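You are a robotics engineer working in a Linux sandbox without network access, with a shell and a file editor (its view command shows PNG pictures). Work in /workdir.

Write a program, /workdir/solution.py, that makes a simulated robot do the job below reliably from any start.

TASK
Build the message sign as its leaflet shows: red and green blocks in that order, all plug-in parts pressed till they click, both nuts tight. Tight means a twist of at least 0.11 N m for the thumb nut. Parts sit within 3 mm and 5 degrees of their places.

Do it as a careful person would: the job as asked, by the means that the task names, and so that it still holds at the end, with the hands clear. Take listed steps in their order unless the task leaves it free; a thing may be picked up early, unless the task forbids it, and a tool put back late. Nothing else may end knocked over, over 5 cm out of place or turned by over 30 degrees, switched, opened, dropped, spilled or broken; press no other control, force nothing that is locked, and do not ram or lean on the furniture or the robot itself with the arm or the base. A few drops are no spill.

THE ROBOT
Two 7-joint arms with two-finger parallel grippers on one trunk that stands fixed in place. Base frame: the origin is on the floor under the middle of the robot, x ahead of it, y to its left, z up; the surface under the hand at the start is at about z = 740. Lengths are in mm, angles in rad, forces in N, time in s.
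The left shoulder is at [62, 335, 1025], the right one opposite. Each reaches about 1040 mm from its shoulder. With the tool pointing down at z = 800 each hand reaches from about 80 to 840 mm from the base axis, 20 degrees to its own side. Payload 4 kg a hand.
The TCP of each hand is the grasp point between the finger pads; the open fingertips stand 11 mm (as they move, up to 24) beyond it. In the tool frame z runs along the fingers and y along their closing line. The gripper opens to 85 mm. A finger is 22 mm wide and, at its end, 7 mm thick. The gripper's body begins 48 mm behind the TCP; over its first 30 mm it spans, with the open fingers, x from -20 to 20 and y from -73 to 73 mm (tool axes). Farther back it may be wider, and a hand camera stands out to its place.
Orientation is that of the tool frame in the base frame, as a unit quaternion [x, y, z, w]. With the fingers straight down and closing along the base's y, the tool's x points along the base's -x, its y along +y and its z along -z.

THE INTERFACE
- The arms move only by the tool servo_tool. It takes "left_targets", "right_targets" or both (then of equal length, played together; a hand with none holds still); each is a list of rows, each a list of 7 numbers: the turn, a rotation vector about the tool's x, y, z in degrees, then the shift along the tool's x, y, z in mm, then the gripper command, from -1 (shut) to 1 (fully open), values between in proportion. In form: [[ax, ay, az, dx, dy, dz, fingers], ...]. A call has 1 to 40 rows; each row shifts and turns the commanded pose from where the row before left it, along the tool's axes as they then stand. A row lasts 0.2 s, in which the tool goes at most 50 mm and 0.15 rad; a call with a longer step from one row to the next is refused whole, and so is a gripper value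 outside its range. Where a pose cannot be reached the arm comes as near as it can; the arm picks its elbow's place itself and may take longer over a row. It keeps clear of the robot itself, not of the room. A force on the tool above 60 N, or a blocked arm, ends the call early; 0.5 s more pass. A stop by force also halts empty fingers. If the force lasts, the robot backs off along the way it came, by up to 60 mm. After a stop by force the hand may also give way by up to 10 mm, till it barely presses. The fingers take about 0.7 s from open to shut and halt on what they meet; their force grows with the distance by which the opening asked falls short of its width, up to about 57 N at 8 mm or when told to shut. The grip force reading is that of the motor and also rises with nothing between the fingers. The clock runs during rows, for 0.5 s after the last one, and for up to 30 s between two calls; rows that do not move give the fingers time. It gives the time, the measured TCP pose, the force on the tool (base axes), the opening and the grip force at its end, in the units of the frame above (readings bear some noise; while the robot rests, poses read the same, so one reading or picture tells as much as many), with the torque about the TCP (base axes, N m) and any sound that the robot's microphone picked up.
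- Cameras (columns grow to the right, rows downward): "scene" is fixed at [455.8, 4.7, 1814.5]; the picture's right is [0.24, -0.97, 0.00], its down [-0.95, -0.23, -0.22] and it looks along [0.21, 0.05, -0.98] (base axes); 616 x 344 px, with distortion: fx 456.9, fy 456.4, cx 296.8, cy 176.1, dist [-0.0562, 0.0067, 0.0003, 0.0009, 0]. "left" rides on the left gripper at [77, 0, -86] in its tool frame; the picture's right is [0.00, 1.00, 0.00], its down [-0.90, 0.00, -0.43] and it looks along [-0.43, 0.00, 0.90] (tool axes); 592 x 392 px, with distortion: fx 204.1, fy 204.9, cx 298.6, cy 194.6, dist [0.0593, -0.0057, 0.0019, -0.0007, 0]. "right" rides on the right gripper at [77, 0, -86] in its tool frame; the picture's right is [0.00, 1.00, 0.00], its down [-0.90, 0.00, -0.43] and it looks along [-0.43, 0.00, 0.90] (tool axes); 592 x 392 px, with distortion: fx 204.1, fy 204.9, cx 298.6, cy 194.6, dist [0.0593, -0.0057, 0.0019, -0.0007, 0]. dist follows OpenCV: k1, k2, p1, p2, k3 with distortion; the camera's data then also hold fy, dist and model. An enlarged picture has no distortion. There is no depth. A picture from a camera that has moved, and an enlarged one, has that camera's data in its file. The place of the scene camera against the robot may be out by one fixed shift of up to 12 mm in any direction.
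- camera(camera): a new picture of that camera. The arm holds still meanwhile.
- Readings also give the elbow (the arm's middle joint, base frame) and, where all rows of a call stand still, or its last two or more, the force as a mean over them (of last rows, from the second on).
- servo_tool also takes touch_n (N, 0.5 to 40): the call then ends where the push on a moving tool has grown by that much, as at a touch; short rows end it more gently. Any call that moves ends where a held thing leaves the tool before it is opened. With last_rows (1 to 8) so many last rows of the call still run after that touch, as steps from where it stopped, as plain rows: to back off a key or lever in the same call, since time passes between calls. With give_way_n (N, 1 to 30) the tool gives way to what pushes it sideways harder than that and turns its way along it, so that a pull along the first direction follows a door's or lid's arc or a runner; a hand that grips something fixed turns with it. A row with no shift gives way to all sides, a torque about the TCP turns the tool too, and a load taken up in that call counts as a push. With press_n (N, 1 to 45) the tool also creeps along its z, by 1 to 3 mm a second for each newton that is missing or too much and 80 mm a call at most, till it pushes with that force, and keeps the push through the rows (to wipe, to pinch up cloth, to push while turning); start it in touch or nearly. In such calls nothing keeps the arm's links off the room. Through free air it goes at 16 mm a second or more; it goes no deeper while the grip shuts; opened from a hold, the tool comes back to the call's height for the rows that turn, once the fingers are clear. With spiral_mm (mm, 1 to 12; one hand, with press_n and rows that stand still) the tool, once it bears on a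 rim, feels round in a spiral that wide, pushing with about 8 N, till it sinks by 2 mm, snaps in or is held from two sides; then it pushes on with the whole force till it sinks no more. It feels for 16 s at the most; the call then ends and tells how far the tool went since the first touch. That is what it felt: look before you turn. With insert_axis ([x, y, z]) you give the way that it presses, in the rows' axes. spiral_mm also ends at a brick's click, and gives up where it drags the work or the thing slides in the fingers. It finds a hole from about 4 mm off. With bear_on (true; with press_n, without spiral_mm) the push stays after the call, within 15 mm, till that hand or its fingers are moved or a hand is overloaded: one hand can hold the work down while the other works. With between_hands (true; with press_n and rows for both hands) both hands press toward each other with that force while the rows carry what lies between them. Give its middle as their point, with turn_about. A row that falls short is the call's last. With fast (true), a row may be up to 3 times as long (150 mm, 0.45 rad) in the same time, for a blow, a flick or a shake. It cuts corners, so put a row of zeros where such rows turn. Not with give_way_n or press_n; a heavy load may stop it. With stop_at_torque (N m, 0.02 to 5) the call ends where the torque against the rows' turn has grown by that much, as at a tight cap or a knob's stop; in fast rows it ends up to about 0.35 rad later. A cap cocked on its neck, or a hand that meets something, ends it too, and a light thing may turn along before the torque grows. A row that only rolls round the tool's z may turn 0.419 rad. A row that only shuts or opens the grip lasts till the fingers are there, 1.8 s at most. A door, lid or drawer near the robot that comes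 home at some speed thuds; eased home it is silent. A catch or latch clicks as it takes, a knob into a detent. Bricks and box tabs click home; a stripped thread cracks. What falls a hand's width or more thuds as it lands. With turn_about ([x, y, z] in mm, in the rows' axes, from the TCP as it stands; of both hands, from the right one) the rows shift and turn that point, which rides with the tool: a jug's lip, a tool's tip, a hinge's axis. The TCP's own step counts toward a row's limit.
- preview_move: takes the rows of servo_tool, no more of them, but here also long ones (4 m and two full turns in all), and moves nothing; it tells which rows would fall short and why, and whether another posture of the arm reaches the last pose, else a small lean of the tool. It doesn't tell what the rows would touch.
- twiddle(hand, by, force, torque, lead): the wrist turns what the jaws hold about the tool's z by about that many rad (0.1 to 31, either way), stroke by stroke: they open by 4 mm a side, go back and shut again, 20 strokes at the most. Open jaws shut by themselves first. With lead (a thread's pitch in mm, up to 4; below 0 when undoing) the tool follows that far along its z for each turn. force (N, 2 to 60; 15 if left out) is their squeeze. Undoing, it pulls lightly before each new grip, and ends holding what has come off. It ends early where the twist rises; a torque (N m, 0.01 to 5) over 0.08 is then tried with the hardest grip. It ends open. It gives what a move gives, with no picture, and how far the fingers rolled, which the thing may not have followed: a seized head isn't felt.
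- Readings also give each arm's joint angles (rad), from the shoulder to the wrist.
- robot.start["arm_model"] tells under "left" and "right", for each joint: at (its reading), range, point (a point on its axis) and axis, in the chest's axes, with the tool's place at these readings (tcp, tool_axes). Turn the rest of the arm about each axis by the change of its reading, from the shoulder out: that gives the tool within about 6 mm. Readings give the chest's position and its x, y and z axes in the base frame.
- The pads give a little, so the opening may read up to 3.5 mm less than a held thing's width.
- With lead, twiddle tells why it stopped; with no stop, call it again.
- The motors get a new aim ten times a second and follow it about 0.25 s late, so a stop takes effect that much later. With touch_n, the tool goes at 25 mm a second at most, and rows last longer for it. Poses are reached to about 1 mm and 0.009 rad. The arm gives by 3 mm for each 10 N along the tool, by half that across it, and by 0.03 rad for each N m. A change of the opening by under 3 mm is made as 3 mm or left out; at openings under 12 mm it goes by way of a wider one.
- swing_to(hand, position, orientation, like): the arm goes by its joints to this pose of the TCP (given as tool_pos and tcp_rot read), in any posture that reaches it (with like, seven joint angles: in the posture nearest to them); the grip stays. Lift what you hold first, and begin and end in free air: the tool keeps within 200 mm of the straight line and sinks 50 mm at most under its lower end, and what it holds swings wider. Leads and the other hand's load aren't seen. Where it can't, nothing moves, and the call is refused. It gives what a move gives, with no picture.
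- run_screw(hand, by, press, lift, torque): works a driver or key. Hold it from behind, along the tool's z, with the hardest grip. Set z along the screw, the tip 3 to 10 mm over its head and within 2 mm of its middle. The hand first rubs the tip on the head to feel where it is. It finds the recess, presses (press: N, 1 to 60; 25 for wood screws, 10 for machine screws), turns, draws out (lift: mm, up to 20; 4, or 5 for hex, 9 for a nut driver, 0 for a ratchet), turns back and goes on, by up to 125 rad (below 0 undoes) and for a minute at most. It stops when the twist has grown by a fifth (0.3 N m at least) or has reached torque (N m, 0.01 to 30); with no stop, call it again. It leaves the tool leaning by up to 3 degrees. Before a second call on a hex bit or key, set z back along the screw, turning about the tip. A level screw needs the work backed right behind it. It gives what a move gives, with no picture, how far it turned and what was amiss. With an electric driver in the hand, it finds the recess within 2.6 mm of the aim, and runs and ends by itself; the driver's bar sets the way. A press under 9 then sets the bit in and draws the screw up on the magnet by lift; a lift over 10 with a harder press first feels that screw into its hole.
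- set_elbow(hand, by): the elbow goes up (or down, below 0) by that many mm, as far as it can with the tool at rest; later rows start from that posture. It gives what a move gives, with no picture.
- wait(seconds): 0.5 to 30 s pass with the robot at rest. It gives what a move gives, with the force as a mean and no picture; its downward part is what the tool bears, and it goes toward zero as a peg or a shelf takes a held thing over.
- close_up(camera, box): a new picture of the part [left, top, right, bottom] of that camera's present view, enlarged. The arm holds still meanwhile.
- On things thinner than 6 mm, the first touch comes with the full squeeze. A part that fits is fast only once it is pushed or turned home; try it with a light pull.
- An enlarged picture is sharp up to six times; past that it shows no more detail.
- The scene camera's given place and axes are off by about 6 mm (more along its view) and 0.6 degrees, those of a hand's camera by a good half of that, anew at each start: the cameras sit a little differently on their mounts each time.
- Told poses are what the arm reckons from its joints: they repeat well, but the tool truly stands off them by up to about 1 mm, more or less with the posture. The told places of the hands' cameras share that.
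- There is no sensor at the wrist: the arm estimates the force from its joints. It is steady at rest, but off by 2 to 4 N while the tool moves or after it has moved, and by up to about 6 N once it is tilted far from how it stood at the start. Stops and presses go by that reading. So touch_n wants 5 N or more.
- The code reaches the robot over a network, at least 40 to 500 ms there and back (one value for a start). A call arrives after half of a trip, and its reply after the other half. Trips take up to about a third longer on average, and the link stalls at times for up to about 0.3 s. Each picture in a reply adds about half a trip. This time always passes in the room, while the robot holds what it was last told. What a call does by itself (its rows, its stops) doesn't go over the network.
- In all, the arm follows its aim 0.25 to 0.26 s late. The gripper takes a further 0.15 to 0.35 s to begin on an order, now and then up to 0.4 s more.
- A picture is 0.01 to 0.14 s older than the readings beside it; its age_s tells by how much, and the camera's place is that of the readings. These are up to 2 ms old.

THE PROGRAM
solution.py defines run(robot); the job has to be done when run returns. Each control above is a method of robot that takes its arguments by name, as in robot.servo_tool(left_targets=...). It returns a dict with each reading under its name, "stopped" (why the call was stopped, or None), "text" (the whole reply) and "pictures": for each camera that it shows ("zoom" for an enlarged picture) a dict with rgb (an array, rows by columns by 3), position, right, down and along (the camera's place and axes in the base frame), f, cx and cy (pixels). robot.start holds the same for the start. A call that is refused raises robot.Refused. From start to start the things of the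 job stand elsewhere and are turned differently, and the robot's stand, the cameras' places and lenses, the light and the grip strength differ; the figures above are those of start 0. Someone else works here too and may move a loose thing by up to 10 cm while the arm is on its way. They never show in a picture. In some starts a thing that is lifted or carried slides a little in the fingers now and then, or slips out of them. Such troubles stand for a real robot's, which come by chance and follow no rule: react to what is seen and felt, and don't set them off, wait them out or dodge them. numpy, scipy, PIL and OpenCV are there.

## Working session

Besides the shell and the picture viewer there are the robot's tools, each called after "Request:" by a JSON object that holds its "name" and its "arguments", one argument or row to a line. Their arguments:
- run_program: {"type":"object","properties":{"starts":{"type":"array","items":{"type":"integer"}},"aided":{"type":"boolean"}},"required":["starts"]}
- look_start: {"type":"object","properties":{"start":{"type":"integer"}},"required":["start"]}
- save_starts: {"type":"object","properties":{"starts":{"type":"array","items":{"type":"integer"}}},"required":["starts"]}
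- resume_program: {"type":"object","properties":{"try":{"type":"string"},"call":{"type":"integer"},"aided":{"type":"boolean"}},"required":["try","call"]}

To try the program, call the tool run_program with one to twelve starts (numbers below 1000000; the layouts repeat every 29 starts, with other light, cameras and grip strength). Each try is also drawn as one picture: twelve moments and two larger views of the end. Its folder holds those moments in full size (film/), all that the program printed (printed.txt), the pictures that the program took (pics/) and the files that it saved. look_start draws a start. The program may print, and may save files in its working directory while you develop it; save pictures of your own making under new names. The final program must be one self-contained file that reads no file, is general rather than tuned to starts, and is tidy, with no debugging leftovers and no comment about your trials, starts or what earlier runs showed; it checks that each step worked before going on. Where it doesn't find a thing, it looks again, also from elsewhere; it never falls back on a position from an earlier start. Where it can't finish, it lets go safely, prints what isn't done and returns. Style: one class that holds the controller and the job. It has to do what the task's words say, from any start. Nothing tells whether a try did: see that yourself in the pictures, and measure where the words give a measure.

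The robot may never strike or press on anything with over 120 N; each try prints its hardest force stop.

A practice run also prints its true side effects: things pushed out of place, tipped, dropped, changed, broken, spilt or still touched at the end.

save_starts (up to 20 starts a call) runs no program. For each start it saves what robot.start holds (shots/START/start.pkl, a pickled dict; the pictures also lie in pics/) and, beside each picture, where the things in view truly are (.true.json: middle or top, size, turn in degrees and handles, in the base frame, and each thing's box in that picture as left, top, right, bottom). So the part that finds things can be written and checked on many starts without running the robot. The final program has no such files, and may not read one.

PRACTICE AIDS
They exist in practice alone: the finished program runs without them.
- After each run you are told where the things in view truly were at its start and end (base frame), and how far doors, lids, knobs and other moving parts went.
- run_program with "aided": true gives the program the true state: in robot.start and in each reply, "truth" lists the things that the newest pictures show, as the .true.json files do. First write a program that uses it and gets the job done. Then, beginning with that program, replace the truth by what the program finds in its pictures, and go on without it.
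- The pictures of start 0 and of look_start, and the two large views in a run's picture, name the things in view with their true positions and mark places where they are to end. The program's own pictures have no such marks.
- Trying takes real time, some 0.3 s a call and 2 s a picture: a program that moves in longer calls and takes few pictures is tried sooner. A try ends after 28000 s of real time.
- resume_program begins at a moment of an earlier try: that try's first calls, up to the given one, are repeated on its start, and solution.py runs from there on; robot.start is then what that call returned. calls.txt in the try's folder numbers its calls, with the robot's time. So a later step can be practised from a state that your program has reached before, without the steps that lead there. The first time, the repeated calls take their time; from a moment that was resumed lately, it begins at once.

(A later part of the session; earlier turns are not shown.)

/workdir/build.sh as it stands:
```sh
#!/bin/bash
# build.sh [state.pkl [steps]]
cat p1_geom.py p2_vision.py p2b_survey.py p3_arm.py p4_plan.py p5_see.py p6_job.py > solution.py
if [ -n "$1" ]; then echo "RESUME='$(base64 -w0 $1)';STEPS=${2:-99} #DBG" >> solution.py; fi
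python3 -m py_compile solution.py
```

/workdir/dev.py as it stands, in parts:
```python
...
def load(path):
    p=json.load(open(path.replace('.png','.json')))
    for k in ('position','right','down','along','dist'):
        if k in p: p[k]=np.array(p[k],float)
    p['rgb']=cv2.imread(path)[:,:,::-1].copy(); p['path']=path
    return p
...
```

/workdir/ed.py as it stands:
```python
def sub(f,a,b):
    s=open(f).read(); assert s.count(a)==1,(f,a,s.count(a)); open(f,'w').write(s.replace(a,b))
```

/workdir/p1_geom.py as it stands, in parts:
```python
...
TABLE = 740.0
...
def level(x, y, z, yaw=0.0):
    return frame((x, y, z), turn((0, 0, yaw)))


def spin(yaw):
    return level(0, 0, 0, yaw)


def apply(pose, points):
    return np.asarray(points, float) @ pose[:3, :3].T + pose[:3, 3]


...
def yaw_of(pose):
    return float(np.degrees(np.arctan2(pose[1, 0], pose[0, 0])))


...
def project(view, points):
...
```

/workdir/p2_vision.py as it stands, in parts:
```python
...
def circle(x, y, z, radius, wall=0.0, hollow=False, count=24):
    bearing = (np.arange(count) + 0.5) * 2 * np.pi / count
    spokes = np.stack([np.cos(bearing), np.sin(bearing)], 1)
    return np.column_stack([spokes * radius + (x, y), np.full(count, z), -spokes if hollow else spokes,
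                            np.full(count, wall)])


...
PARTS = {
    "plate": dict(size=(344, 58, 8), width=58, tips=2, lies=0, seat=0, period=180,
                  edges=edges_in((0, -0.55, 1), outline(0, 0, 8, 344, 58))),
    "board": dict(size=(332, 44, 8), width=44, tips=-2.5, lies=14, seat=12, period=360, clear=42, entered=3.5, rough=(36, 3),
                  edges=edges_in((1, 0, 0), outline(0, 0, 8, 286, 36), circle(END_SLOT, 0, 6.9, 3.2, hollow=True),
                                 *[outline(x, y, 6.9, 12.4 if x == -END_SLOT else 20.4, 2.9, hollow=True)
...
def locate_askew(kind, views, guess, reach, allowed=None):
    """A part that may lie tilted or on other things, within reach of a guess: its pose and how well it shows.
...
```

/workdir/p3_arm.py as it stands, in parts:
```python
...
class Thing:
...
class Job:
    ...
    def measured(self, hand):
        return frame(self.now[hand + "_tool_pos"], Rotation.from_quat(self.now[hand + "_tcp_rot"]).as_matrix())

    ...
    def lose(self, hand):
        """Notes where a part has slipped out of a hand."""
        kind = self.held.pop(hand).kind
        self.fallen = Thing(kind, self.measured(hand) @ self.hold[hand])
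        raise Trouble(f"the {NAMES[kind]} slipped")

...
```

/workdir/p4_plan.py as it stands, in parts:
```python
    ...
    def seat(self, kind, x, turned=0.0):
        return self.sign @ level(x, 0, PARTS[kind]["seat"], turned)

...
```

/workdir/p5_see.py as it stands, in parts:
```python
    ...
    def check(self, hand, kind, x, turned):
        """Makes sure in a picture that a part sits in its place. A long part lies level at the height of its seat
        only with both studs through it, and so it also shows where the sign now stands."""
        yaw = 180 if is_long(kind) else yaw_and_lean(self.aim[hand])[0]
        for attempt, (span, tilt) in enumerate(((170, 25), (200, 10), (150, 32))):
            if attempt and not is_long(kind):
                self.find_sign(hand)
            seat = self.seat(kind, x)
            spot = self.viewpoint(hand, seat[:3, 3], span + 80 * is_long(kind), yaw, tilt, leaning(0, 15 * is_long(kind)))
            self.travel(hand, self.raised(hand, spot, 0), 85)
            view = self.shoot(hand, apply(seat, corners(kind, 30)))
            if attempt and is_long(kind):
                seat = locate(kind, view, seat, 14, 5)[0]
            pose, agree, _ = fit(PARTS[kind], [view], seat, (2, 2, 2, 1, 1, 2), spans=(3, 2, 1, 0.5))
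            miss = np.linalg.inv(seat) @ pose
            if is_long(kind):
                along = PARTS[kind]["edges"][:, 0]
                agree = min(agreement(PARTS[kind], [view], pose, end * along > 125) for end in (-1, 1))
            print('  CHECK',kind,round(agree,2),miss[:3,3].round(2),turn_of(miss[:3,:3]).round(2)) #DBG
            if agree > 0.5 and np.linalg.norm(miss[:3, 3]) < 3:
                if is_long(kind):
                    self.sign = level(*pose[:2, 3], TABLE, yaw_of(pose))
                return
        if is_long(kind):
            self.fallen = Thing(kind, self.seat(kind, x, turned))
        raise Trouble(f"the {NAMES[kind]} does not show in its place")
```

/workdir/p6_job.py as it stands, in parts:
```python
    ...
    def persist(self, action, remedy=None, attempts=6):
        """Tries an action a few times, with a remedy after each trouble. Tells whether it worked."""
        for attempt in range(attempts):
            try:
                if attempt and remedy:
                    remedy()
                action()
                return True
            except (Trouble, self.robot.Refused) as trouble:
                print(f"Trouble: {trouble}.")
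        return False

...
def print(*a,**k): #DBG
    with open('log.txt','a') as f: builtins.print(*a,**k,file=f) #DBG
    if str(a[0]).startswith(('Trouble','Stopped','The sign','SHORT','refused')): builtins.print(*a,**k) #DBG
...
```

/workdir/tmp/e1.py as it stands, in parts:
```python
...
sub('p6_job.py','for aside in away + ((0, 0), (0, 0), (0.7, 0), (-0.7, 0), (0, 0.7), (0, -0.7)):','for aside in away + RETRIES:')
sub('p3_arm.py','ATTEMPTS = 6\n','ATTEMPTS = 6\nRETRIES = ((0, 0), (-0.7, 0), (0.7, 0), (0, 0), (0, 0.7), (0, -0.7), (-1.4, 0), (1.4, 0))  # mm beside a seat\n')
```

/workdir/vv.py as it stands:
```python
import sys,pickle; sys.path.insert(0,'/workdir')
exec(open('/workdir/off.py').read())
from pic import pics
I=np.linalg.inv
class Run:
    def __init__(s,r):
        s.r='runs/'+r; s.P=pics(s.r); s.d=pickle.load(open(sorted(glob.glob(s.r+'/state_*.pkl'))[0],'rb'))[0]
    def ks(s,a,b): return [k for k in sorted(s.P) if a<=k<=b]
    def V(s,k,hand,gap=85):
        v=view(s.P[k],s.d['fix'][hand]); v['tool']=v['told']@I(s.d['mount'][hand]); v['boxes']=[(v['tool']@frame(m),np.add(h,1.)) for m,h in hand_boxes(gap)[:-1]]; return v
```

```bash
cd /workdir; cat off.py; cat > tmp/f1.py <<'E'
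from vv import *
import time
fs=sys.argv[1:]
ims=[]
for f in fs:
    kind,spot,views,others,T=pickle.load(open(f,'rb'))
    spot=level(*spot[:2,3],TABLE,yaw_of(spot))
    t=time.time()
    pose,ag=locate_askew(kind,views,spot,75)
    print(f,kind,round(ag,2),'mid',apply(pose,(0,0,PARTS[kind]['size'][2]/2)).round(1),round(yaw_of(pose),1),(pose[2,:2]*57.3).round(1),[(t['centre'],t.get('turn')) for t in T],round(time.time()-t,1))
    for v in views:
        im=np.ascontiguousarray(v['rgb']).copy()
        for p in project(v,apply(pose,PARTS[kind]['edges'][::3,:3])): cv2.circle(im,(int(p[0]),int(p[1])),1,(255,0,255),-1)
        ims.append(cv2.resize(im,(500,int(500*im.shape[0]/im.shape[1]))))
h=max(i.shape[0] for i in ims); ims=[np.pad(i,((0,h-i.shape[0]),(0,0),(0,0))) for i in ims]
ims+= [ims[0]*0]*(-len(ims)%3)
cv2.imwrite('tmp/m.png',np.vstack([np.hstack(ims[i:i+3]) for i in range(0,len(ims),3)])[...,::-1])
E
./build.sh; ./px tmp/f1.py runs/052_*/fall_*.pkl
```

```text
exec(open('/workdir/p1_geom.py').read()+open('/workdir/p2_vision.py').read()+open('/workdir/p2b_survey.py').read())
import glob,json,time
from dev import load,grid as gridim,edges as edges1d
from mont import mont
np.set_printoptions(suppress=True,precision=2,linewidth=170)
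def view(f,fix=np.eye(4)):
    p=load(f); p['told']=told_pose(p); p['pose']=p['told']@fix; return p
def show(p): return np.r_[p[:3,3],yaw_and_lean(p@frame((0,0,0),DOWN))[0],yaw_and_lean(p@frame((0,0,0),DOWN))[1]]
def draw(v,part,pose):
    im=np.ascontiguousarray(v['rgb'][:,:,::-1]).copy()
    l,n=silhouette(v,part["edges"],pose)
    for x,y in project(v,apply(pose,l)):
        if 0<=x<im.shape[1]-1 and 0<=y<im.shape[0]-1: im[int(round(y)),int(round(x))]=(255,0,255)
    return im
def ortho(v,pose,w,h,res):
    X=np.arange(-w/2,w/2+1e-6,res);Y=np.arange(h/2,-h/2-1e-6,-res)
    P=apply(pose,np.dstack([*np.meshgrid(X,Y),np.zeros((len(Y),len(X)))]))
    return sample(v,v['rgb'],P)[0]
import pickle
def boxed(v,hand,fix=np.eye(4),gap=85):
    st=pickle.load(open('/workdir/shots/0/start.pkl','rb'))
    mount=np.linalg.inv(frame(st[hand+'_tool_pos'],Rotation.from_quat(st[hand+'_tcp_rot']).as_matrix()))@told_pose(st['pictures'][hand])
    v['tool']=v['told']@np.linalg.inv(mount); v['pose']=v['told']@fix
    v['boxes']=[(v['tool']@frame(m),np.add(h,1.)) for m,h in hand_boxes(gap)[:-1]]; return v
   rough 0.73 [540. 122. 754.] 6 [0.24 0.43 0.44 0.67 0.67 0.68 0.68 0.68 0.68 0.34 0.34 0.33 0.3  0.28]
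   rough 0.7 [540. 120. 754.] 6 [0.36 0.4  0.59 0.67 0.67 0.68 0.68 0.68 0.67 0.29 0.3  0.26 0.25 0.25]
   rough 0.75 [542. 122. 754.] 6 [0.28 0.37 0.43 0.67 0.67 0.68 0.68 0.68 0.68 0.3  0.33 0.29 0.22 0.24]
runs/052_start111/fall_75.pkl board 0.68 mid [540.7 120.4 759.9] -87.3 [ 4.6 -1.7] [([542.0, 120.0, 761.0], None)] 15.2
   rough 0.68 [577. 112. 754.] 6 [0.25 0.29 0.3  0.48 0.87 0.87 0.87 0.87 0.86 0.36 0.37 0.37 0.33 0.3 ]
   rough 0.72 [580. 113. 754.] 6 [0.31 0.57 0.87 0.87 0.87 0.87 0.87 0.87 0.86 0.86 0.84 0.23 0.23 0.3 ]
   rough 0.73 [580. 112. 754.] 6 [0.36 0.41 0.63 0.87 0.87 0.87 0.87 0.86 0.86 0.83 0.37 0.33 0.32 0.34]
runs/052_start113/fall_128.pkl board 0.87 mid [579.4 112.4 762.5] -98.1 [5.1 1. ] [([580.0, 112.0, 763.0], None)] 14.6
   rough 0.69 [567.  94. 754.] 20 [0.29 0.32 0.37 0.41 0.94 0.94 0.94 0.94 0.93 0.46 0.38 0.29 0.29 0.24]
   rough 0.73 [574.  93. 754.] 6 [0.28 0.33 0.48 0.93 0.92 0.92 0.92 0.91 0.91 0.91 0.53 0.34 0.35 0.36]
   rough 0.71 [571.  91. 754.] 0 [0.34 0.87 0.92 0.92 0.92 0.92 0.92 0.92 0.91 0.91 0.31 0.27 0.25 0.26]
runs/052_start113/fall_187.pkl board 0.94 mid [571.9  93.8 764.4] 73.2 [-4.9 -0.7] [([572.0, 93.0, 765.0], None)] 14.0
   rough 0.34 [553. 102. 754.] 6 [0.45 0.47 0.47 0.53 0.59 0.58 0.6  0.51 0.37 0.31 0.3  0.23 0.25 0.25]
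   rough 0.29 [550.  96. 754.] 6 [0.16 0.35 0.35 0.34 0.47 0.39 0.23 0.24 0.21 0.18 0.19 0.16 0.15 0.16]
   rough 0.28 [561. 105. 754.] 6 [0.19 0.16 0.18 0.2  0.2  0.36 0.37 0.36 0.38 0.38 0.38 0.36 0.38 0.33]
runs/052_start113/fall_243.pkl board 0.6 mid [550.3  98.5 760.2] 50.0 [0.1 4.6] [([549.0, 99.0, 753.0], None)] 12.3
   rough 0.59 [684.  72. 754.] 6 [0.96 0.96 0.97 0.96 0.96 0.96 0.3  0.25 0.19 0.18 0.18 0.15 0.18 0.17]
   rough 0.59 [677.  72. 754.] 6 [0.96 0.97 0.96 0.96 0.96 0.96 0.96 0.28 0.28 0.28 0.25 0.24 0.24 0.21]
   rough 0.69 [678.  75. 754.] 6 [0.97 0.97 0.96 0.96 0.96 0.96 0.96 0.9  0.29 0.25 0.21 0.2  0.21 0.23]
runs/052_start113/fall_73.pkl plate 0.97 mid [681.   69.6 743.1] 90.7 [ 0.1 -0. ] [([682.0, 69.0, 764.0], None)] 12.2
```

View /workdir/tmp/m.png

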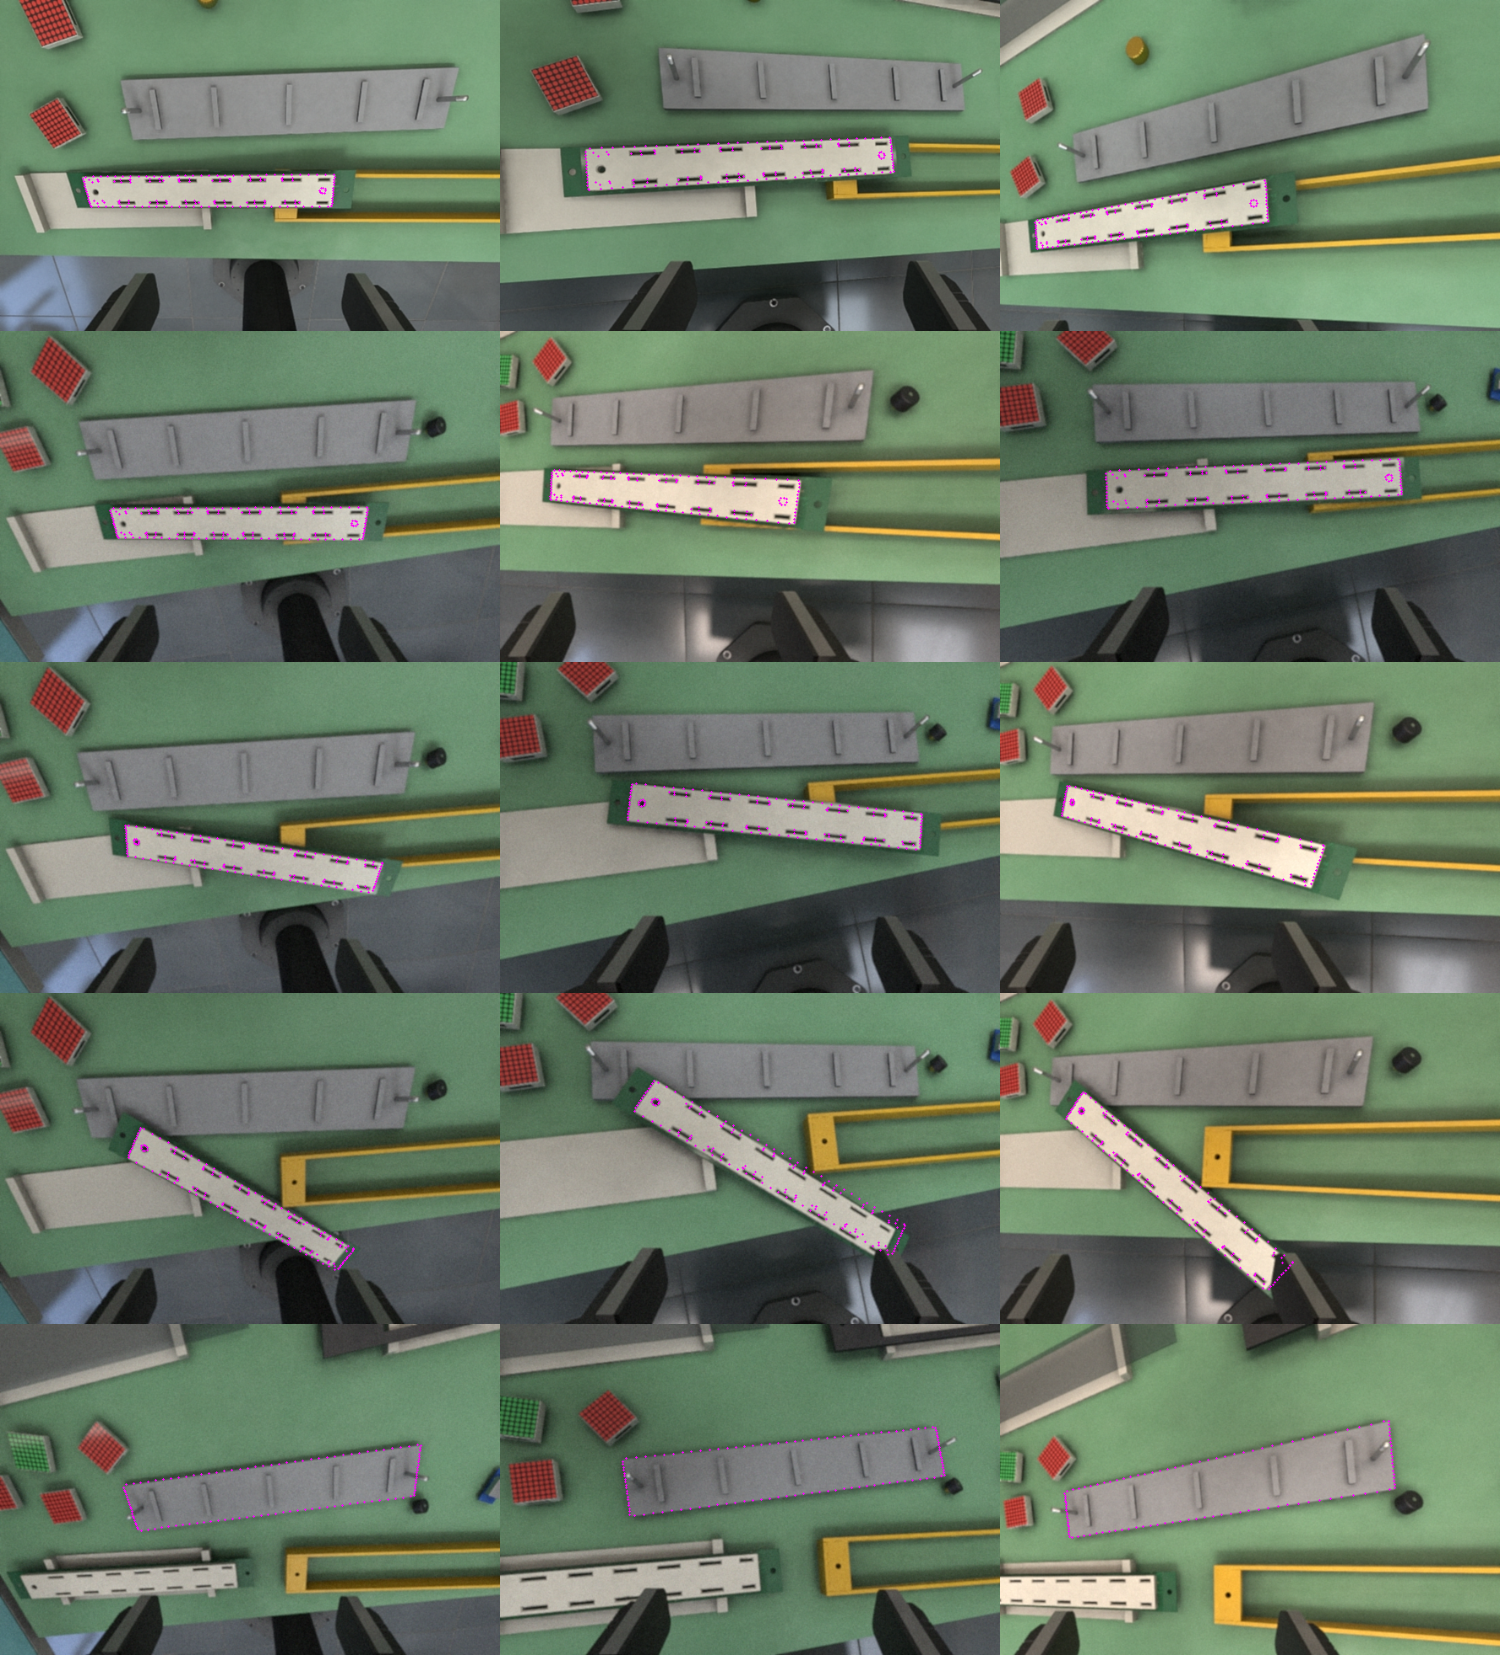

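```bash
cd /workdir; python3 - <<'E'
from ed import sub
sub('p3_arm.py',"self.fallen = Thing(kind, self.measured(hand) @ self.hold[hand])","self.fallen = Thing(kind, self.measured(hand) @ self.hold[hand] @ spin(-self.grasp.yaw))")
sub('p5_see.py',"self.fallen = Thing(kind, self.seat(kind, x, turned))","self.fallen = Thing(kind, self.seat(kind, x, turned - self.grasp.yaw))")
E
for d in runs/034* runs/043* runs/048*; do echo "$d: $(grep -h -E '^(Trouble|Stopped|The sign)' $d/log.txt | cut -c1-70 | sed 's/Trouble: //' | tr '\n' ' ' | cut -c1-330)"; done
```

```text
runs/034_start60: The sign is built. 
runs/034_start62: The sign is built. 
runs/034_start63: The sign is built. 
runs/034_start64: The sign is built. 
runs/034_start67: Stopped: the surround is not where it was seen. Not done: surround, wi 
runs/034_start69: The sign is built. 
runs/034_start71: The sign is built. 
runs/034_start74: The sign is built. 
runs/034_start75: The sign is built. 
runs/034_start76: Stopped: no bezel is in sight. Not done: bezel, thumb nut, thumb nut. 
runs/034_start77: The sign is built. 
runs/034_start78: The sign is built. 
runs/043_start101: The sign is built. 
runs/043_start102: The sign is built. 
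runs/043_start103: the sign is not where it was. the thumb nut is not where it was seen. the thumb nut is not where it was seen. the thumb nut slipped. the thumb nut is not where it was seen. the thumb nut is not where it was seen. Stopped. Not fitted: thumb nut, thumb nut. 
runs/043_start104: The sign is built. 
runs/043_start105: the fingers missed the thumb nut. The sign is built. 
runs/043_start106: The sign is built. 
runs/043_start107: The sign is built. 
runs/043_start108: the fingers missed the red block. The sign is built. 
runs/043_start109: the red block is not where it was seen. the red block is not where it was seen. no red block is in sight. the red block is not where it was seen. the red block is not where it was seen. no red block is in sight. the red block is not where it was seen. no red block is in sight. Stopped. Not fitted: red block, buzzer, controller c
runs/043_start110: The sign is built. 
runs/048_start103: the surround slipped. the thumb nut does not go in. the thumb nut does not go in. the thumb nut does not go in. the thumb nut does not go in. the thumb nut does not go in. the thumb nut does not go in. Stopped. Not fitted: thumb nut. 
runs/048_start109: the fingers missed the red block. the red block slipped. The sign is built. 
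runs/048_start111: The sign is built. 
runs/048_start112: the fingers missed the buzzer. the buzzer is not where it was seen. the buzzer has shifted in the fingers. the buzzer is not where it was seen. the buzzer is no longer there. the buzzer is no longer there. Stopped. Not fitted: buzzer, controller card, surround, window, bezel, 
runs/048_start113: The sign is built. 
runs/048_start114: the green block slipped. the green block is not where it was seen. the green block is not where it was seen. no green block is in sight. no green block is in sight. no green block is in sight. Stopped. Not fitted: green block, red block, red block, buzzer, contro 
runs/048_start115: the fingers missed the controller card. The sign is built. 
runs/048_start116: The sign is built. 
runs/048_start117: the driver board slipped. the driver board is not where it was seen. the driver board is not where it was seen. the driver board is not where it was seen. the driver board is not where it was seen. the driver board is not where it was seen. Stopped. Not fitted: driver board, green block, red block, red block,  
runs/048_start118: The sign is built. 
```

```bash
cd /workdir; ./build.sh
```

```text
(no output)
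```

Request:
{"name": "run_program", "arguments": {
  "starts": [103,112,114,117]
}}

```text
start 103: the program ran to its end; ended at 1149 s after 522 calls; force stops 0; side effects: none; picture: runs/053_start103/film.png
truly, at the start (base frame, mm): sign back plate middle [618.0, -91.0, 764.0], turned -86.0 degrees; driver board middle [454.0, 112.0, 758.0], turned -92.0 degrees; sign surround middle [467.0, -272.0, 752.0], turned -88.0 degrees; sign window middle [721.0, 109.0, 755.0], turned -93.0 degrees; sign bezel middle [762.0, -254.0, 756.0], turned -86.0 degrees; green dot matrix block middle [618.0, 224.0, 747.0], turned 169.0 degrees; red dot matrix block middle [560.0, 155.0, 747.0], turned -44.0 degrees; red dot matrix block middle [565.0, -510.0, 747.0], turned 51.0 degrees; green dot matrix block middle [740.0, -475.0, 747.0], turned 121.0 degrees; red dot matrix block middle [570.0, 309.0, 747.0], turned -63.0 degrees; red dot matrix block middle [634.0, 128.0, 747.0], turned -84.0 degrees; controller card middle [666.0, -489.0, 747.0], turned 12.0 degrees; buzzer middle [552.0, -334.0, 748.0], turned -7.0 degrees; thumb nut middle [547.0, -289.0, 747.0], turned 50.0 degrees; thumb nut middle [578.0, -407.0, 747.0], turned 101.0 degrees; parts rest middle [454.0, 112.0, 747.0], turned -92.0 degrees
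truly, at the end (base frame, mm): sign back plate middle [614.0, -90.0, 764.0], turned -85.0 degrees; driver board middle [615.0, -90.0, 756.0], turned -85.0 degrees; sign surround middle [615.0, -90.0, 760.0], turned -85.0 degrees; sign window middle [615.0, -90.0, 773.0], turned -85.0 degrees; sign bezel middle [615.0, -90.0, 777.0], turned -85.0 degrees; green dot matrix block middle [607.0, 7.0, 762.0], turned 95.0 degrees; red dot matrix block middle [613.0, -70.0, 762.0], turned -85.0 degrees; red dot matrix block middle [619.0, -148.0, 762.0], turned 95.0 degrees; green dot matrix block middle [616.0, -109.0, 762.0], turned -85.0 degrees; red dot matrix block middle [622.0, -186.0, 762.0], turned -85.0 degrees; red dot matrix block middle [610.0, -32.0, 762.0], turned -85.0 degrees; thumb nut middle [601.0, 68.0, 787.0], turned 91.0 degrees; thumb nut middle [628.0, -247.0, 787.0], turned 117.0 degrees; power lead middle [569.0, -625.0, 743.0]; power plug middle [664.0, -577.0, 747.0], turned -90.0 degrees; power supply middle [602.0, 700.0, 754.0], turned -93.0 degrees
SHORT left stopped in row 2 (left hand): the held thing left the tool; the commanded pose is now the measured one [-0.15 -0.03  0.22] 0.28883623040340706 47 [0.234, 1.138, 0.037, 0.754, -0.031, 1.248, -1.733] [433.1, 247.0, 1201.2] [-1.1, -2.0, -1.0] ['stopped in row 2 (left hand): the held thing left the tool; the commanded pose is now the measured one']
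Trouble: the window slipped.
SHORT left stopped in row 1 (left hand): the held thing left the tool; the commanded pose is now the measured one [  0.6   -0.23 -39.7 ] 0.11457874601743107 41 [0.234, 1.129, 0.037, 0.749, -0.031, 1.258, -1.733] [431.1, 247.1, 1205.0] [-1.0, -0.8, -1.3] ['stopped in row 1 (left hand): the held thing left the tool; the commanded pose is now the measured one']
The sign is built.

start 112: the program ran to its end; ended at 1091 s after 606 calls; force stops 0; side effects: none; picture: runs/053_start112/film.png
truly, at the start (base frame, mm): sign back plate middle [672.0, -51.0, 764.0], turned -94.0 degrees; driver board middle [539.0, 143.0, 758.0], turned -101.0 degrees; sign surround middle [530.0, -215.0, 752.0], turned -90.0 degrees; sign window middle [778.0, 175.0, 755.0], turned -90.0 degrees; sign bezel middle [779.0, -198.0, 756.0], turned -91.0 degrees; green dot matrix block middle [698.0, 355.0, 747.0], turned -135.0 degrees; red dot matrix block middle [694.0, 205.0, 747.0], turned 160.0 degrees; red dot matrix block middle [868.0, -405.0, 747.0], turned 79.0 degrees; green dot matrix block middle [638.0, -318.0, 747.0], turned -91.0 degrees; red dot matrix block middle [649.0, 282.0, 747.0], turned 29.0 degrees; red dot matrix block middle [508.0, 368.0, 747.0], turned -178.0 degrees; controller card middle [797.0, -458.0, 747.0], turned -138.0 degrees; buzzer middle [469.0, -110.0, 748.0], turned 168.0 degrees; thumb nut middle [703.0, -419.0, 747.0], turned 95.0 degrees; thumb nut middle [589.0, -243.0, 747.0], turned 20.0 degrees; buzzer holder middle [690.0, -320.0, 745.0], turned -90.0 degrees
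truly, at the end (base frame, mm): sign back plate middle [662.0, -51.0, 764.0], turned -84.0 degrees; driver board middle [662.0, -51.0, 756.0], turned -85.0 degrees; sign surround middle [530.0, -215.0, 752.0], turned -90.0 degrees; sign window middle [778.0, 175.0, 755.0], turned -90.0 degrees; sign bezel middle [779.0, -198.0, 756.0], turned -91.0 degrees; green dot matrix block middle [653.0, 46.0, 762.0], turned 95.0 degrees; red dot matrix block middle [657.0, 7.0, 762.0], turned 95.0 degrees; red dot matrix block middle [668.0, -109.0, 762.0], turned -85.0 degrees; green dot matrix block middle [664.0, -70.0, 762.0], turned -85.0 degrees; red dot matrix block middle [660.0, -32.0, 762.0], turned -85.0 degrees; red dot matrix block middle [671.0, -147.0, 762.0], turned -85.0 degrees; controller card middle [795.0, -460.0, 747.0], turned -137.0 degrees; buzzer middle [650.0, 80.0, 762.0], turned 129.0 degrees; thumb nut middle [703.0, -419.0, 747.0], turned 95.0 degrees; thumb nut middle [589.0, -243.0, 747.0], turned 20.0 degrees; power lead middle [619.0, -575.0, 743.0]
Trouble: something lies where the red block is to go.
Trouble: the red block is not where it was seen.
Trouble: the fingers missed the controller card.
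Trouble: the fingers missed the controller card.
Trouble: the fingers missed the controller card.
Trouble: the fingers missed the controller card.
Trouble: the fingers missed the controller card.
Trouble: the fingers missed the controller card.
Stopped. Not fitted: controller card, surround, window, bezel, thumb nut, thumb nut.

start 114: the program ran to its end; ended at 1414 s after 689 calls; force stops 0; side effects: none; picture: runs/053_start114/film.png
truly, at the start (base frame, mm): sign back plate middle [667.0, 99.0, 764.0], turned -82.0 degrees; driver board middle [535.0, 315.0, 758.0], turned -90.0 degrees; sign surround middle [483.0, -176.0, 752.0], turned -93.0 degrees; sign window middle [783.0, 277.0, 755.0], turned -88.0 degrees; sign bezel middle [817.0, -121.0, 756.0], turned -92.0 degrees; green dot matrix block middle [874.0, 302.0, 747.0], turned 163.0 degrees; red dot matrix block middle [629.0, 423.0, 747.0], turned 147.0 degrees; red dot matrix block middle [570.0, -50.0, 747.0], turned 20.0 degrees; green dot matrix block middle [561.0, 46.0, 747.0], turned 119.0 degrees; red dot matrix block middle [703.0, 382.0, 747.0], turned 21.0 degrees; red dot matrix block middle [618.0, 337.0, 747.0], turned -11.0 degrees; controller card middle [479.0, 85.0, 747.0], turned -111.0 degrees; buzzer middle [636.0, -224.0, 748.0], turned 91.0 degrees; thumb nut middle [805.0, -376.0, 747.0], turned -34.0 degrees; thumb nut middle [699.0, -275.0, 747.0], turned -171.0 degrees; parts rest middle [535.0, 315.0, 747.0], turned -90.0 degrees
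truly, at the end (base frame, mm): sign back plate middle [657.0, 84.0, 764.0], turned -91.0 degrees; driver board middle [657.0, 84.0, 756.0], turned -91.0 degrees; sign surround middle [657.0, 84.0, 760.0], turned -90.0 degrees; sign window middle [656.0, 84.0, 773.0], turned -90.0 degrees; sign bezel middle [657.0, 85.0, 777.0], turned -91.0 degrees; green dot matrix block middle [657.0, 65.0, 762.0], turned 89.0 degrees; red dot matrix block middle [656.0, -13.0, 762.0], turned 89.0 degrees; red dot matrix block middle [658.0, 142.0, 762.0], turned -91.0 degrees; green dot matrix block middle [658.0, 181.0, 762.0], turned 89.0 degrees; red dot matrix block middle [656.0, 26.0, 762.0], turned -91.0 degrees; red dot matrix block middle [657.0, 103.0, 762.0], turned -91.0 degrees; controller card middle [655.0, -48.0, 762.0], turned -90.0 degrees; buzzer middle [658.0, 216.0, 762.0], turned 31.0 degrees; thumb nut middle [655.0, -74.0, 787.0], turned 151.0 degrees; thumb nut middle [658.0, 242.0, 787.0], turned -176.0 degrees; power lead middle [619.0, -475.0, 743.0]
Trouble: the green block slipped.
Trouble: the green block cannot be taken where it lies.
SHORT left stopped in row 2 (left hand): the held thing left the tool; the commanded pose is now the measured one [-0.17 -0.15  0.02] 0.168607853093841 120 [0.74, 0.965, -0.112, 1.176, 0.105, 1.002, -2.384] [319.0, 101.1, 1264.9] [0.1, 1.3, -1.1] ['stopped in row 2 (left hand): the held thing left the tool; the commanded pose is now the measured one']
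Trouble: the surround slipped.
SHORT left stopped in row 1 (left hand): the held thing left the tool; the commanded pose is now the measured one [  0.3   -0.25 -46.  ] 0.0 112 [0.742, 0.956, -0.11, 1.169, 0.103, 1.019, -2.384] [316.8, 102.0, 1267.9] [-1.5, 0.8, -0.8] ['stopped in row 1 (left hand): the held thing left the tool; the commanded pose is now the measured one']
SHORT right stopped in row 4 (right hand): the held thing left the tool; the commanded pose is now the measured one [ 149.99 -234.31    0.31] 0.275882805580031 190 [0.07, 0.84, -0.19, 1.314, 0.281, 0.754, -0.361] [371.8, -314.1, 1307.0] [0.2, -0.5, -1.0] ['stopped in row 4 (right hand): the held thing left the tool; the commanded pose is now the measured one']
Trouble: the thumb nut slipped.
The sign is built.

start 117: the program ran to its end; ended at 1277 s after 523 calls; force stops 0; side effects: none; picture: runs/053_start117/film.png
truly, at the start (base frame, mm): sign back plate middle [591.0, -10.0, 764.0], turned 91.0 degrees; driver board middle [415.0, 173.0, 758.0], turned -89.0 degrees; sign surround middle [418.0, -205.0, 752.0], turned -87.0 degrees; sign window middle [689.0, 183.0, 755.0], turned -88.0 degrees; sign bezel middle [697.0, -195.0, 756.0], turned -84.0 degrees; green dot matrix block middle [610.0, 346.0, 747.0], turned 27.0 degrees; red dot matrix block middle [522.0, 249.0, 747.0], turned -91.0 degrees; red dot matrix block middle [579.0, -254.0, 747.0], turned -63.0 degrees; green dot matrix block middle [507.0, -130.0, 747.0], turned -73.0 degrees; red dot matrix block middle [588.0, 269.0, 747.0], turned -3.0 degrees; red dot matrix block middle [506.0, 332.0, 747.0], turned -38.0 degrees; controller card middle [581.0, -468.0, 747.0], turned -169.0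 degrees; buzzer middle [488.0, -201.0, 748.0], turned -1.0 degrees; thumb nut middle [643.0, -463.0, 747.0], turned -72.0 degrees; thumb nut middle [494.0, -373.0, 747.0], turned -87.0 degrees; parts rest middle [415.0, 173.0, 747.0], turned -89.0 degrees
truly, at the end (base frame, mm): sign back plate middle [589.0, -10.0, 764.0], turned 91.0 degrees; driver board middle [589.0, -10.0, 756.0], turned -89.0 degrees; sign surround middle [589.0, -10.0, 760.0], turned -89.0 degrees; sign window middle [589.0, -10.0, 773.0], turned -89.0 degrees; sign bezel middle [589.0, -10.0, 777.0], turned -89.0 degrees; green dot matrix block middle [589.0, -30.0, 762.0], turned -89.0 degrees; red dot matrix block middle [588.0, 48.0, 762.0], turned -89.0 degrees; red dot matrix block middle [589.0, 9.0, 762.0], turned 91.0 degrees; green dot matrix block middle [587.0, 87.0, 762.0], turned -89.0 degrees; red dot matrix block middle [590.0, -68.0, 762.0], turned -89.0 degrees; red dot matrix block middle [591.0, -107.0, 762.0], turned -89.0 degrees; buzzer middle [587.0, 122.0, 762.0], turned -63.0 degrees; thumb nut middle [591.0, -168.0, 787.0], turned -51.0 degrees; thumb nut middle [586.0, 148.0, 787.0], turned -78.0 degrees; power lead middle [519.0, -575.0, 743.0]; power plug middle [614.0, -527.0, 747.0], turned -90.0 degrees
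SHORT left stopped in row 2 (left hand): the held thing left the tool; the commanded pose is now the measured one [-0.43 -0.23  0.5 ] 0.11631217005334796 196 [-0.024, 0.826, -0.232, 1.52, 0.23, 0.822, -0.241] [368.0, 342.9, 1311.0] [-0.1, -0.1, -0.4] ['stopped in row 2 (left hand): the held thing left the tool; the commanded pose is now the measured one']
Trouble: the red block slipped.
The sign is built.
```

```bash
cd /workdir; grep -n -B12 -A22 "something lies" runs/053_start112/log.txt | cut -c1-200; echo; grep -A22 -m1 "== step card" runs/053_start112/log.txt | cut -c1-200
```

```text
70-lower green right [0.45 0.29 1.09] False False 
71-  press 12 False 11.9 [-3.7, -1.0] [0.5 0.4 2. ]
72-  press 22 False 22.4 [-6.6, -2.2] [0.4 0.5 1.9]
73-  press 33 True 32.8 [-8.5, -3.1] [-0.   0.5  0.8]
74-== step red -58 t 399 call 222
75-  locate red 0.76 1.0 [ 866.9 -404.6  740.1] 79.48
76-  label [1.03 0.32]
77-  locate red 0.84 1.0 [ 867.4 -405.   739.9] 79.49
78-pick red right 8.3 25 [ 0.3 -0.1 -0.6] None
79-  taken 1.0 [ 0.76  0.01 -0.21] [ 0.05 -0.08  0.13]
80-  put red 3.9 0.2
81-  put red 3.7 0.4
82:Trouble: something lies where the red block is to go.
83-  put red 3.9 0.1
84-  put red 3.4 0.6
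85-stock [('rest', 539, 144, 78), ('rest', 776, -198, 88), ('rest', 776, 174, 90), ('surround', 529, -216, 90), ('bezel', 776, -201, 88), ('window', 776, 174, 90), ('red', 508, 368, 0), ('red', 867, -
86-== step red -58 t 473 call 271
87-  locate red 0.18 0.28 [ 878.  -427.9  740. ] 85.24
88-  locate red 0.18 0.3 [ 877.9 -428.1  740.1] 85.28
89-  locate red 0.18 0.29 [ 878.2 -428.1  740.1] 85.27
90-Trouble: the red block is not where it was seen.
91-   rough 0.48 [ 870. -456.  754.] 0 [1.   1.   1.   0.42 0.43 0.38 0.26 0.29 0.29 0.26 0.26 0.15 0.14 0.14]
92-   rough 0.46 [ 873. -449.  754.] 0 [1.   1.   1.   0.51 0.43 0.35 0.28 0.3  0.24 0.27 0.24 0.13 0.14 0.15]
93-   rough 0.52 [ 876. -450.  755.] 22 [1.   1.   1.   0.54 0.43 0.34 0.32 0.28 0.28 0.27 0.24 0.21 0.19 0.16]
94-  FALLEN red 1.0 [ 876.2 -455.9  739.7] 85.3 [-0.1 -0.5] spot [ 867. -405.]
95-stock [('rest', 539, 144, 78), ('rest', 776, -198, 88), ('rest', 776, 174, 90), ('surround', 532, -216, 90), ('bezel', 776, -198, 88), ('window', 776, 174, 90), ('red', 877, -456, 84), ('red', 508,
96-== step red -58 t 559 call 306
97-  locate red 0.75 1.0 [ 875.2 -455.9  740. ] 85.29
98-  label [0.26 0.97]
99-  locate red 0.83 1.0 [ 875.8 -456.2  739.9] 85.29
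100-pick red right 8.3 25 [ 0.4 -0.5  0.5] None
101-  taken 1.0 [ 0.75  0.03 -0.26] [ 0.07 -0.19  0.19]
102-  put red 0.6 0.3
103-  locate red 0.81 1.0 [ 623.6 -372.3  740.1] 89.62
104-  label [1.   0.27]

== step card -132 t 773 call 436
  locate card 0.76 1.0 [ 796.6 -457.8  740. ] 42.41
  locate card 0.81 0.98 [ 796.4 -458.   739.9] 42.48
pick card right 8.7 15 [ 0.1  0.1 -0.7] None
  gap 19.9
Trouble: the fingers missed the controller card.
stock [('rest', 539, 144, 78), ('rest', 776, -198, 88), ('rest', 776, 174, 90), ('surround', 532, -216, 90), ('bezel', 776, -198, 88), ('window', 776, 174, 90), ('card', 797, -459, 42), ('nut', 588, -
== step card -132 t 827 call 471
  locate card 0.76 1.0 [ 796.3 -458.3  740. ] 42.4
  locate card 0.82 1.0 [ 796.  -458.2  739.8] 42.48
pick card right 8.7 15 [-0.1 -0.3 -0.1] None
  gap 19.9
Trouble: the fingers missed the controller card.
stock [('rest', 539, 144, 78), ('rest', 776, -198, 88), ('rest', 776, 174, 90), ('surround', 529, -216, 90), ('bezel', 776, -201, 88), ('window', 776, 174, 90), ('card', 796, -459, 42), ('nut', 702, -
== step card -132 t 883 call 500
  locate card 0.77 1.0 [ 795.4 -459.   740. ] 42.44
  locate card 0.82 0.99 [ 795.6 -458.7  739.9] 42.52
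pick card right 8.7 15 [ 0.   0.1 -0.3] None
  gap 19.9
Trouble: the fingers missed the controller card.
stock [('rest', 539, 144, 78), ('rest', 776, -198, 88), ('rest', 776, 174, 90), ('surround', 532, -216, 90), ('bezel', 776, -196, 88), ('window', 776, 174, 90), ('card', 796, -459, 42), ('nut', 702, -
== step card -132 t 940 call 529
  locate card 0.77 1.0 [ 795.4 -458.9  740. ] 42.51
```

```bash
cd /workdir; grep -n -B6 -A22 "green block slipped" runs/053_start114/log.txt | cut -c1-200; echo;  grep -n -A12 -E "(surround|nut) slipped" runs/053_start114/log.txt | cut -c1-200; echo; grep -n -A16 -E "window slipped" runs/053_start103/log.txt | cut -c1-200
```

```text
63-== step green -19 t 305 call 189
64-  locate green 0.73 1.0 [874.2 303.3 740.2] 73.52
65-  label [0.25 0.96]
66-  locate green 0.82 1.0 [873.8 303.4 740.1] -16.48
67-pick green left 8.2 25 [ 0.2  0.3 -0.3] None
68-  taken 1.0 [ 0.74 -0.25 -0.2 ] [-0.01 -0.11 -0.03]
69:Trouble: the green block slipped.
70-   rough 0.42 [559.  39. 757.] 40 [0.54 0.54 0.54 0.53 0.45 0.43 0.38 0.32 0.29 0.27 0.24 0.23 0.21 0.18]
71-   rough 0.42 [562.  32. 757.] 40 [0.63 0.64 0.6  0.58 0.49 0.45 0.38 0.33 0.31 0.26 0.23 0.23 0.22 0.21]
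72-   rough 0.39 [569.  35. 757.] 40 [0.51 0.54 0.54 0.49 0.43 0.39 0.34 0.3  0.25 0.24 0.21 0.19 0.16 0.14]
73-  FALLEN green 0.64 [559.3  31.2 742.6] -4.8 [-19.7 -24.1] spot [564.  36.]
74-Trouble: the green block cannot be taken where it lies.
75-   rough 0.43 [561.  42. 757.] 40 [0.41 0.47 0.47 0.43 0.38 0.32 0.27 0.28 0.23 0.22 0.19 0.16 0.15 0.11]
76-   rough 0.37 [569.  40. 754.] 0 [1.   1.   1.   0.6  0.6  0.42 0.38 0.34 0.25 0.23 0.21 0.23 0.15 0.15]
77-   rough 0.39 [566.  28. 757.] 40 [0.5  0.52 0.52 0.49 0.43 0.4  0.34 0.32 0.26 0.24 0.18 0.12 0.11 0.12]
78-  FALLEN green 1.0 [563.9  37.2 740.7] 0.0 [-0.1 -0. ] spot [559.  31.]
79-stock [('rest', 534, 316, 90), ('rest', 814, -121, 88), ('rest', 782, 276, 92), ('surround', 484, -176, 87), ('bezel', 812, -121, 88), ('window', 782, 276, 92), ('red', 703, 383, 18), ('red', 629, 
80-== step green -19 t 402 call 241
81-  locate green 0.79 1.0 [564.   37.1 740. ] -0.02
82-  label [0.27 1.02]
83-  locate green 0.78 1.0 [563.8  36.7 740.3] 179.98
84-pick green left 9.8 0 [0.3 0.4 0.1] None
85-  taken 1.0 [ 0.59 -0.22  0.13] [ 0.3   0.13 -0.03]
86-  held 1.0 [0.07 0.07 0.11] [ 0.05  0.06 -0.02] [1.0, 0.78, 0.58, 0.3]
87-  sign 1.0 [657.51  84.64 740.  ] 89.64 [0.16 0.09 0.22]
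88-lower green left [0.09 0.   0.85] True False 
89-  press 12 False 12.3 [-5.4, 2.3] [ 0.1 -0.1 -0.1]
90-  press 22 False 22.6 [-6.9, 3.1] [ 0.1  0.  -0.2]
91-  press 33 True 31.9 [-7.5, 4.2] [-0.1  0.1 -1.4]

153:Trouble: the surround slipped.
154-SHORT left stopped in row 1 (left hand): the held thing left the tool; the commanded pose is now the measured one [  0.3   -0.25 -46.  ] 0.0 112 [0.742, 0.956, -0.11, 1.169, 0.103, 1.019, -2.384] 
155-   rough 0.84 [ 483. -175.  754.] 6 [0.82 0.81 0.8  0.81 0.82 0.82 0.81 0.71 0.38 0.29 0.38 0.38 0.37 0.37]
156-   rough 0.73 [ 486. -169.  754.] 0 [0.82 0.85 0.82 0.9  0.82 0.82 0.51 0.39 0.74 0.13 0.13 0.17 0.18 0.13]
157-   rough 0.81 [ 480. -171.  754.] 6 [0.85 0.89 0.89 0.81 0.87 0.88 0.88 0.41 0.42 0.38 0.33 0.26 0.2  0.2 ]
158-  FALLEN surround 0.9 [ 482.8 -174.2  739.4] 87.2 [-0.1  0.6] spot [ 483. -176.]
159-stock [('rest', 534, 316, 90), ('rest', 814, -121, 88), ('rest', 782, 276, 92), ('surround', 484, -176, 87), ('bezel', 814, -124, 88), ('window', 782, 276, 92), ('nut', 698, -276, 0), ('nut', 804,
160-== step surround 0 t 714 call 455
161-  locate surround 0.91 1.0 [ 483.2 -174.2  739.9] 87.28
162-  locate surround 0.9 0.68 [ 483.  -174.8  740.2] 87.17
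163-pick surround left 9.1 0 [-0.7  0.1 -0.2] None
164-  taken 1.0 [-0.27 -0.13 -0.01] [-0.01  0.07  0.05]
165-  held 1.0 [-0.12 -0.   -0.16] [-0.06  0.14 -0.01] [1.0, 1.0, 0.6, 0.41]
--
221:Trouble: the thumb nut slipped.
222-   rough 0.83 [ 754. -298.  755.] 22 [0.62 0.59 0.58 0.45 0.22 0.22 0.19 0.18 0.19 0.12 0.09 0.05 0.   0.06]
223-   rough 0.83 [ 754. -298.  755.] 22 [0.66 0.67 0.68 0.33 0.38 0.33 0.29 0.28 0.25 0.15 0.1  0.11 0.09 0.09]
224-   rough 0.87 [ 754. -296.  755.] 22 [0.52 0.57 0.55 0.55 0.18 0.19 0.17 0.14 0.11 0.12 0.08 0.09 0.08 0.07]
225-  FALLEN nut 0.68 [ 760.8 -303.1  738.7] 1.1 [14.4 -8.2] spot [ 714. -234.]
226-pick nut right 7.8 15 [0.2 0.5 0.2] None
227-  taken 0.52 [ 1.14 -0.09  0.03] [ 0.   -0.06 -0.  ]
228-  put nut 2.7 0.4
229-stock [('rest', 534, 316, 90), ('rest', 814, -121, 89), ('rest', 782, 276, 92), ('nut', 568, 0, 0), ('holder', 689, -220, 0)]
230-== step nut -158 t 1182 call 655
231-  locate nut 0.82 0.83 [569.2   0.8 739.9] 0.0
232-  locate nut 0.85 0.75 [568.3   0.9 739.9] -0.0
233-pick nut right 10.0 0 [-0.1 -0.3 -0.3] None

143:Trouble: the window slipped.
144-SHORT left stopped in row 1 (left hand): the held thing left the tool; the commanded pose is now the measured one [  0.6   -0.23 -39.7 ] 0.11457874601743107 41 [0.234, 1.129, 0.037, 0.749, -0.031,
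145-   rough 0.72 [721. 111. 754.] 0 [0.7  0.69 0.75 0.75 0.75 0.74 0.74 0.74 0.74 0.55 0.38 0.33 0.28 0.23]
146-   rough 0.71 [721. 109. 754.] 0 [0.66 0.66 0.74 0.75 0.75 0.75 0.75 0.75 0.76 0.58 0.41 0.38 0.36 0.34]
147-   rough 0.61 [721. 100. 754.] 6 [0.38 0.74 0.71 0.69 0.69 0.75 0.76 0.7  0.69 0.7  0.66 0.31 0.27 0.24]
148-  FALLEN window 0.76 [721.7 110.1 753.7] 87.4 [-0.1 -0.4] spot [721. 109.]
149-stock [('rest', 454, 114, 87), ('rest', 762, -254, 94), ('rest', 722, 109, 87), ('bezel', 762, -256, 94), ('window', 722, 109, 87), ('nut', 548, -290, 0), ('nut', 578, -408, 0), ('holder', 640, -3
150-== step window 0 t 662 call 416
151-  locate window 0.73 0.95 [721.4 110.2 754.1] 87.37
152-  locate window 0.67 0.93 [720.7 110.  754.1] 87.31
153-pick window left 9.3 0 [-0.2 -0.3 -0.3] None
154-  taken 0.99 [ 0.23 -0.1  -0.  ] [-0.01  0.03  0.2 ]
155-  held 0.93 [ 0.11 -0.11 -0.23] [-0.04  0.13  0.06] [0.93, 0.89, 0.7, 0.47]
156-  sign 1.0 [614.96 -89.31 739.97] 94.57 [0.2  0.34 0.29]
157-lower window left [-0.04 -0.01  4.02] False False ends [4. 4.] [-0.06 -0.23  0.  ] [-1.4, 0.3, 0.2]
158-  CHECK window 0.7 [ 0.07 -0.23  0.08] [-0.03 -0.01  0.21]
159-== step bezel 0 t 699 call 438
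```

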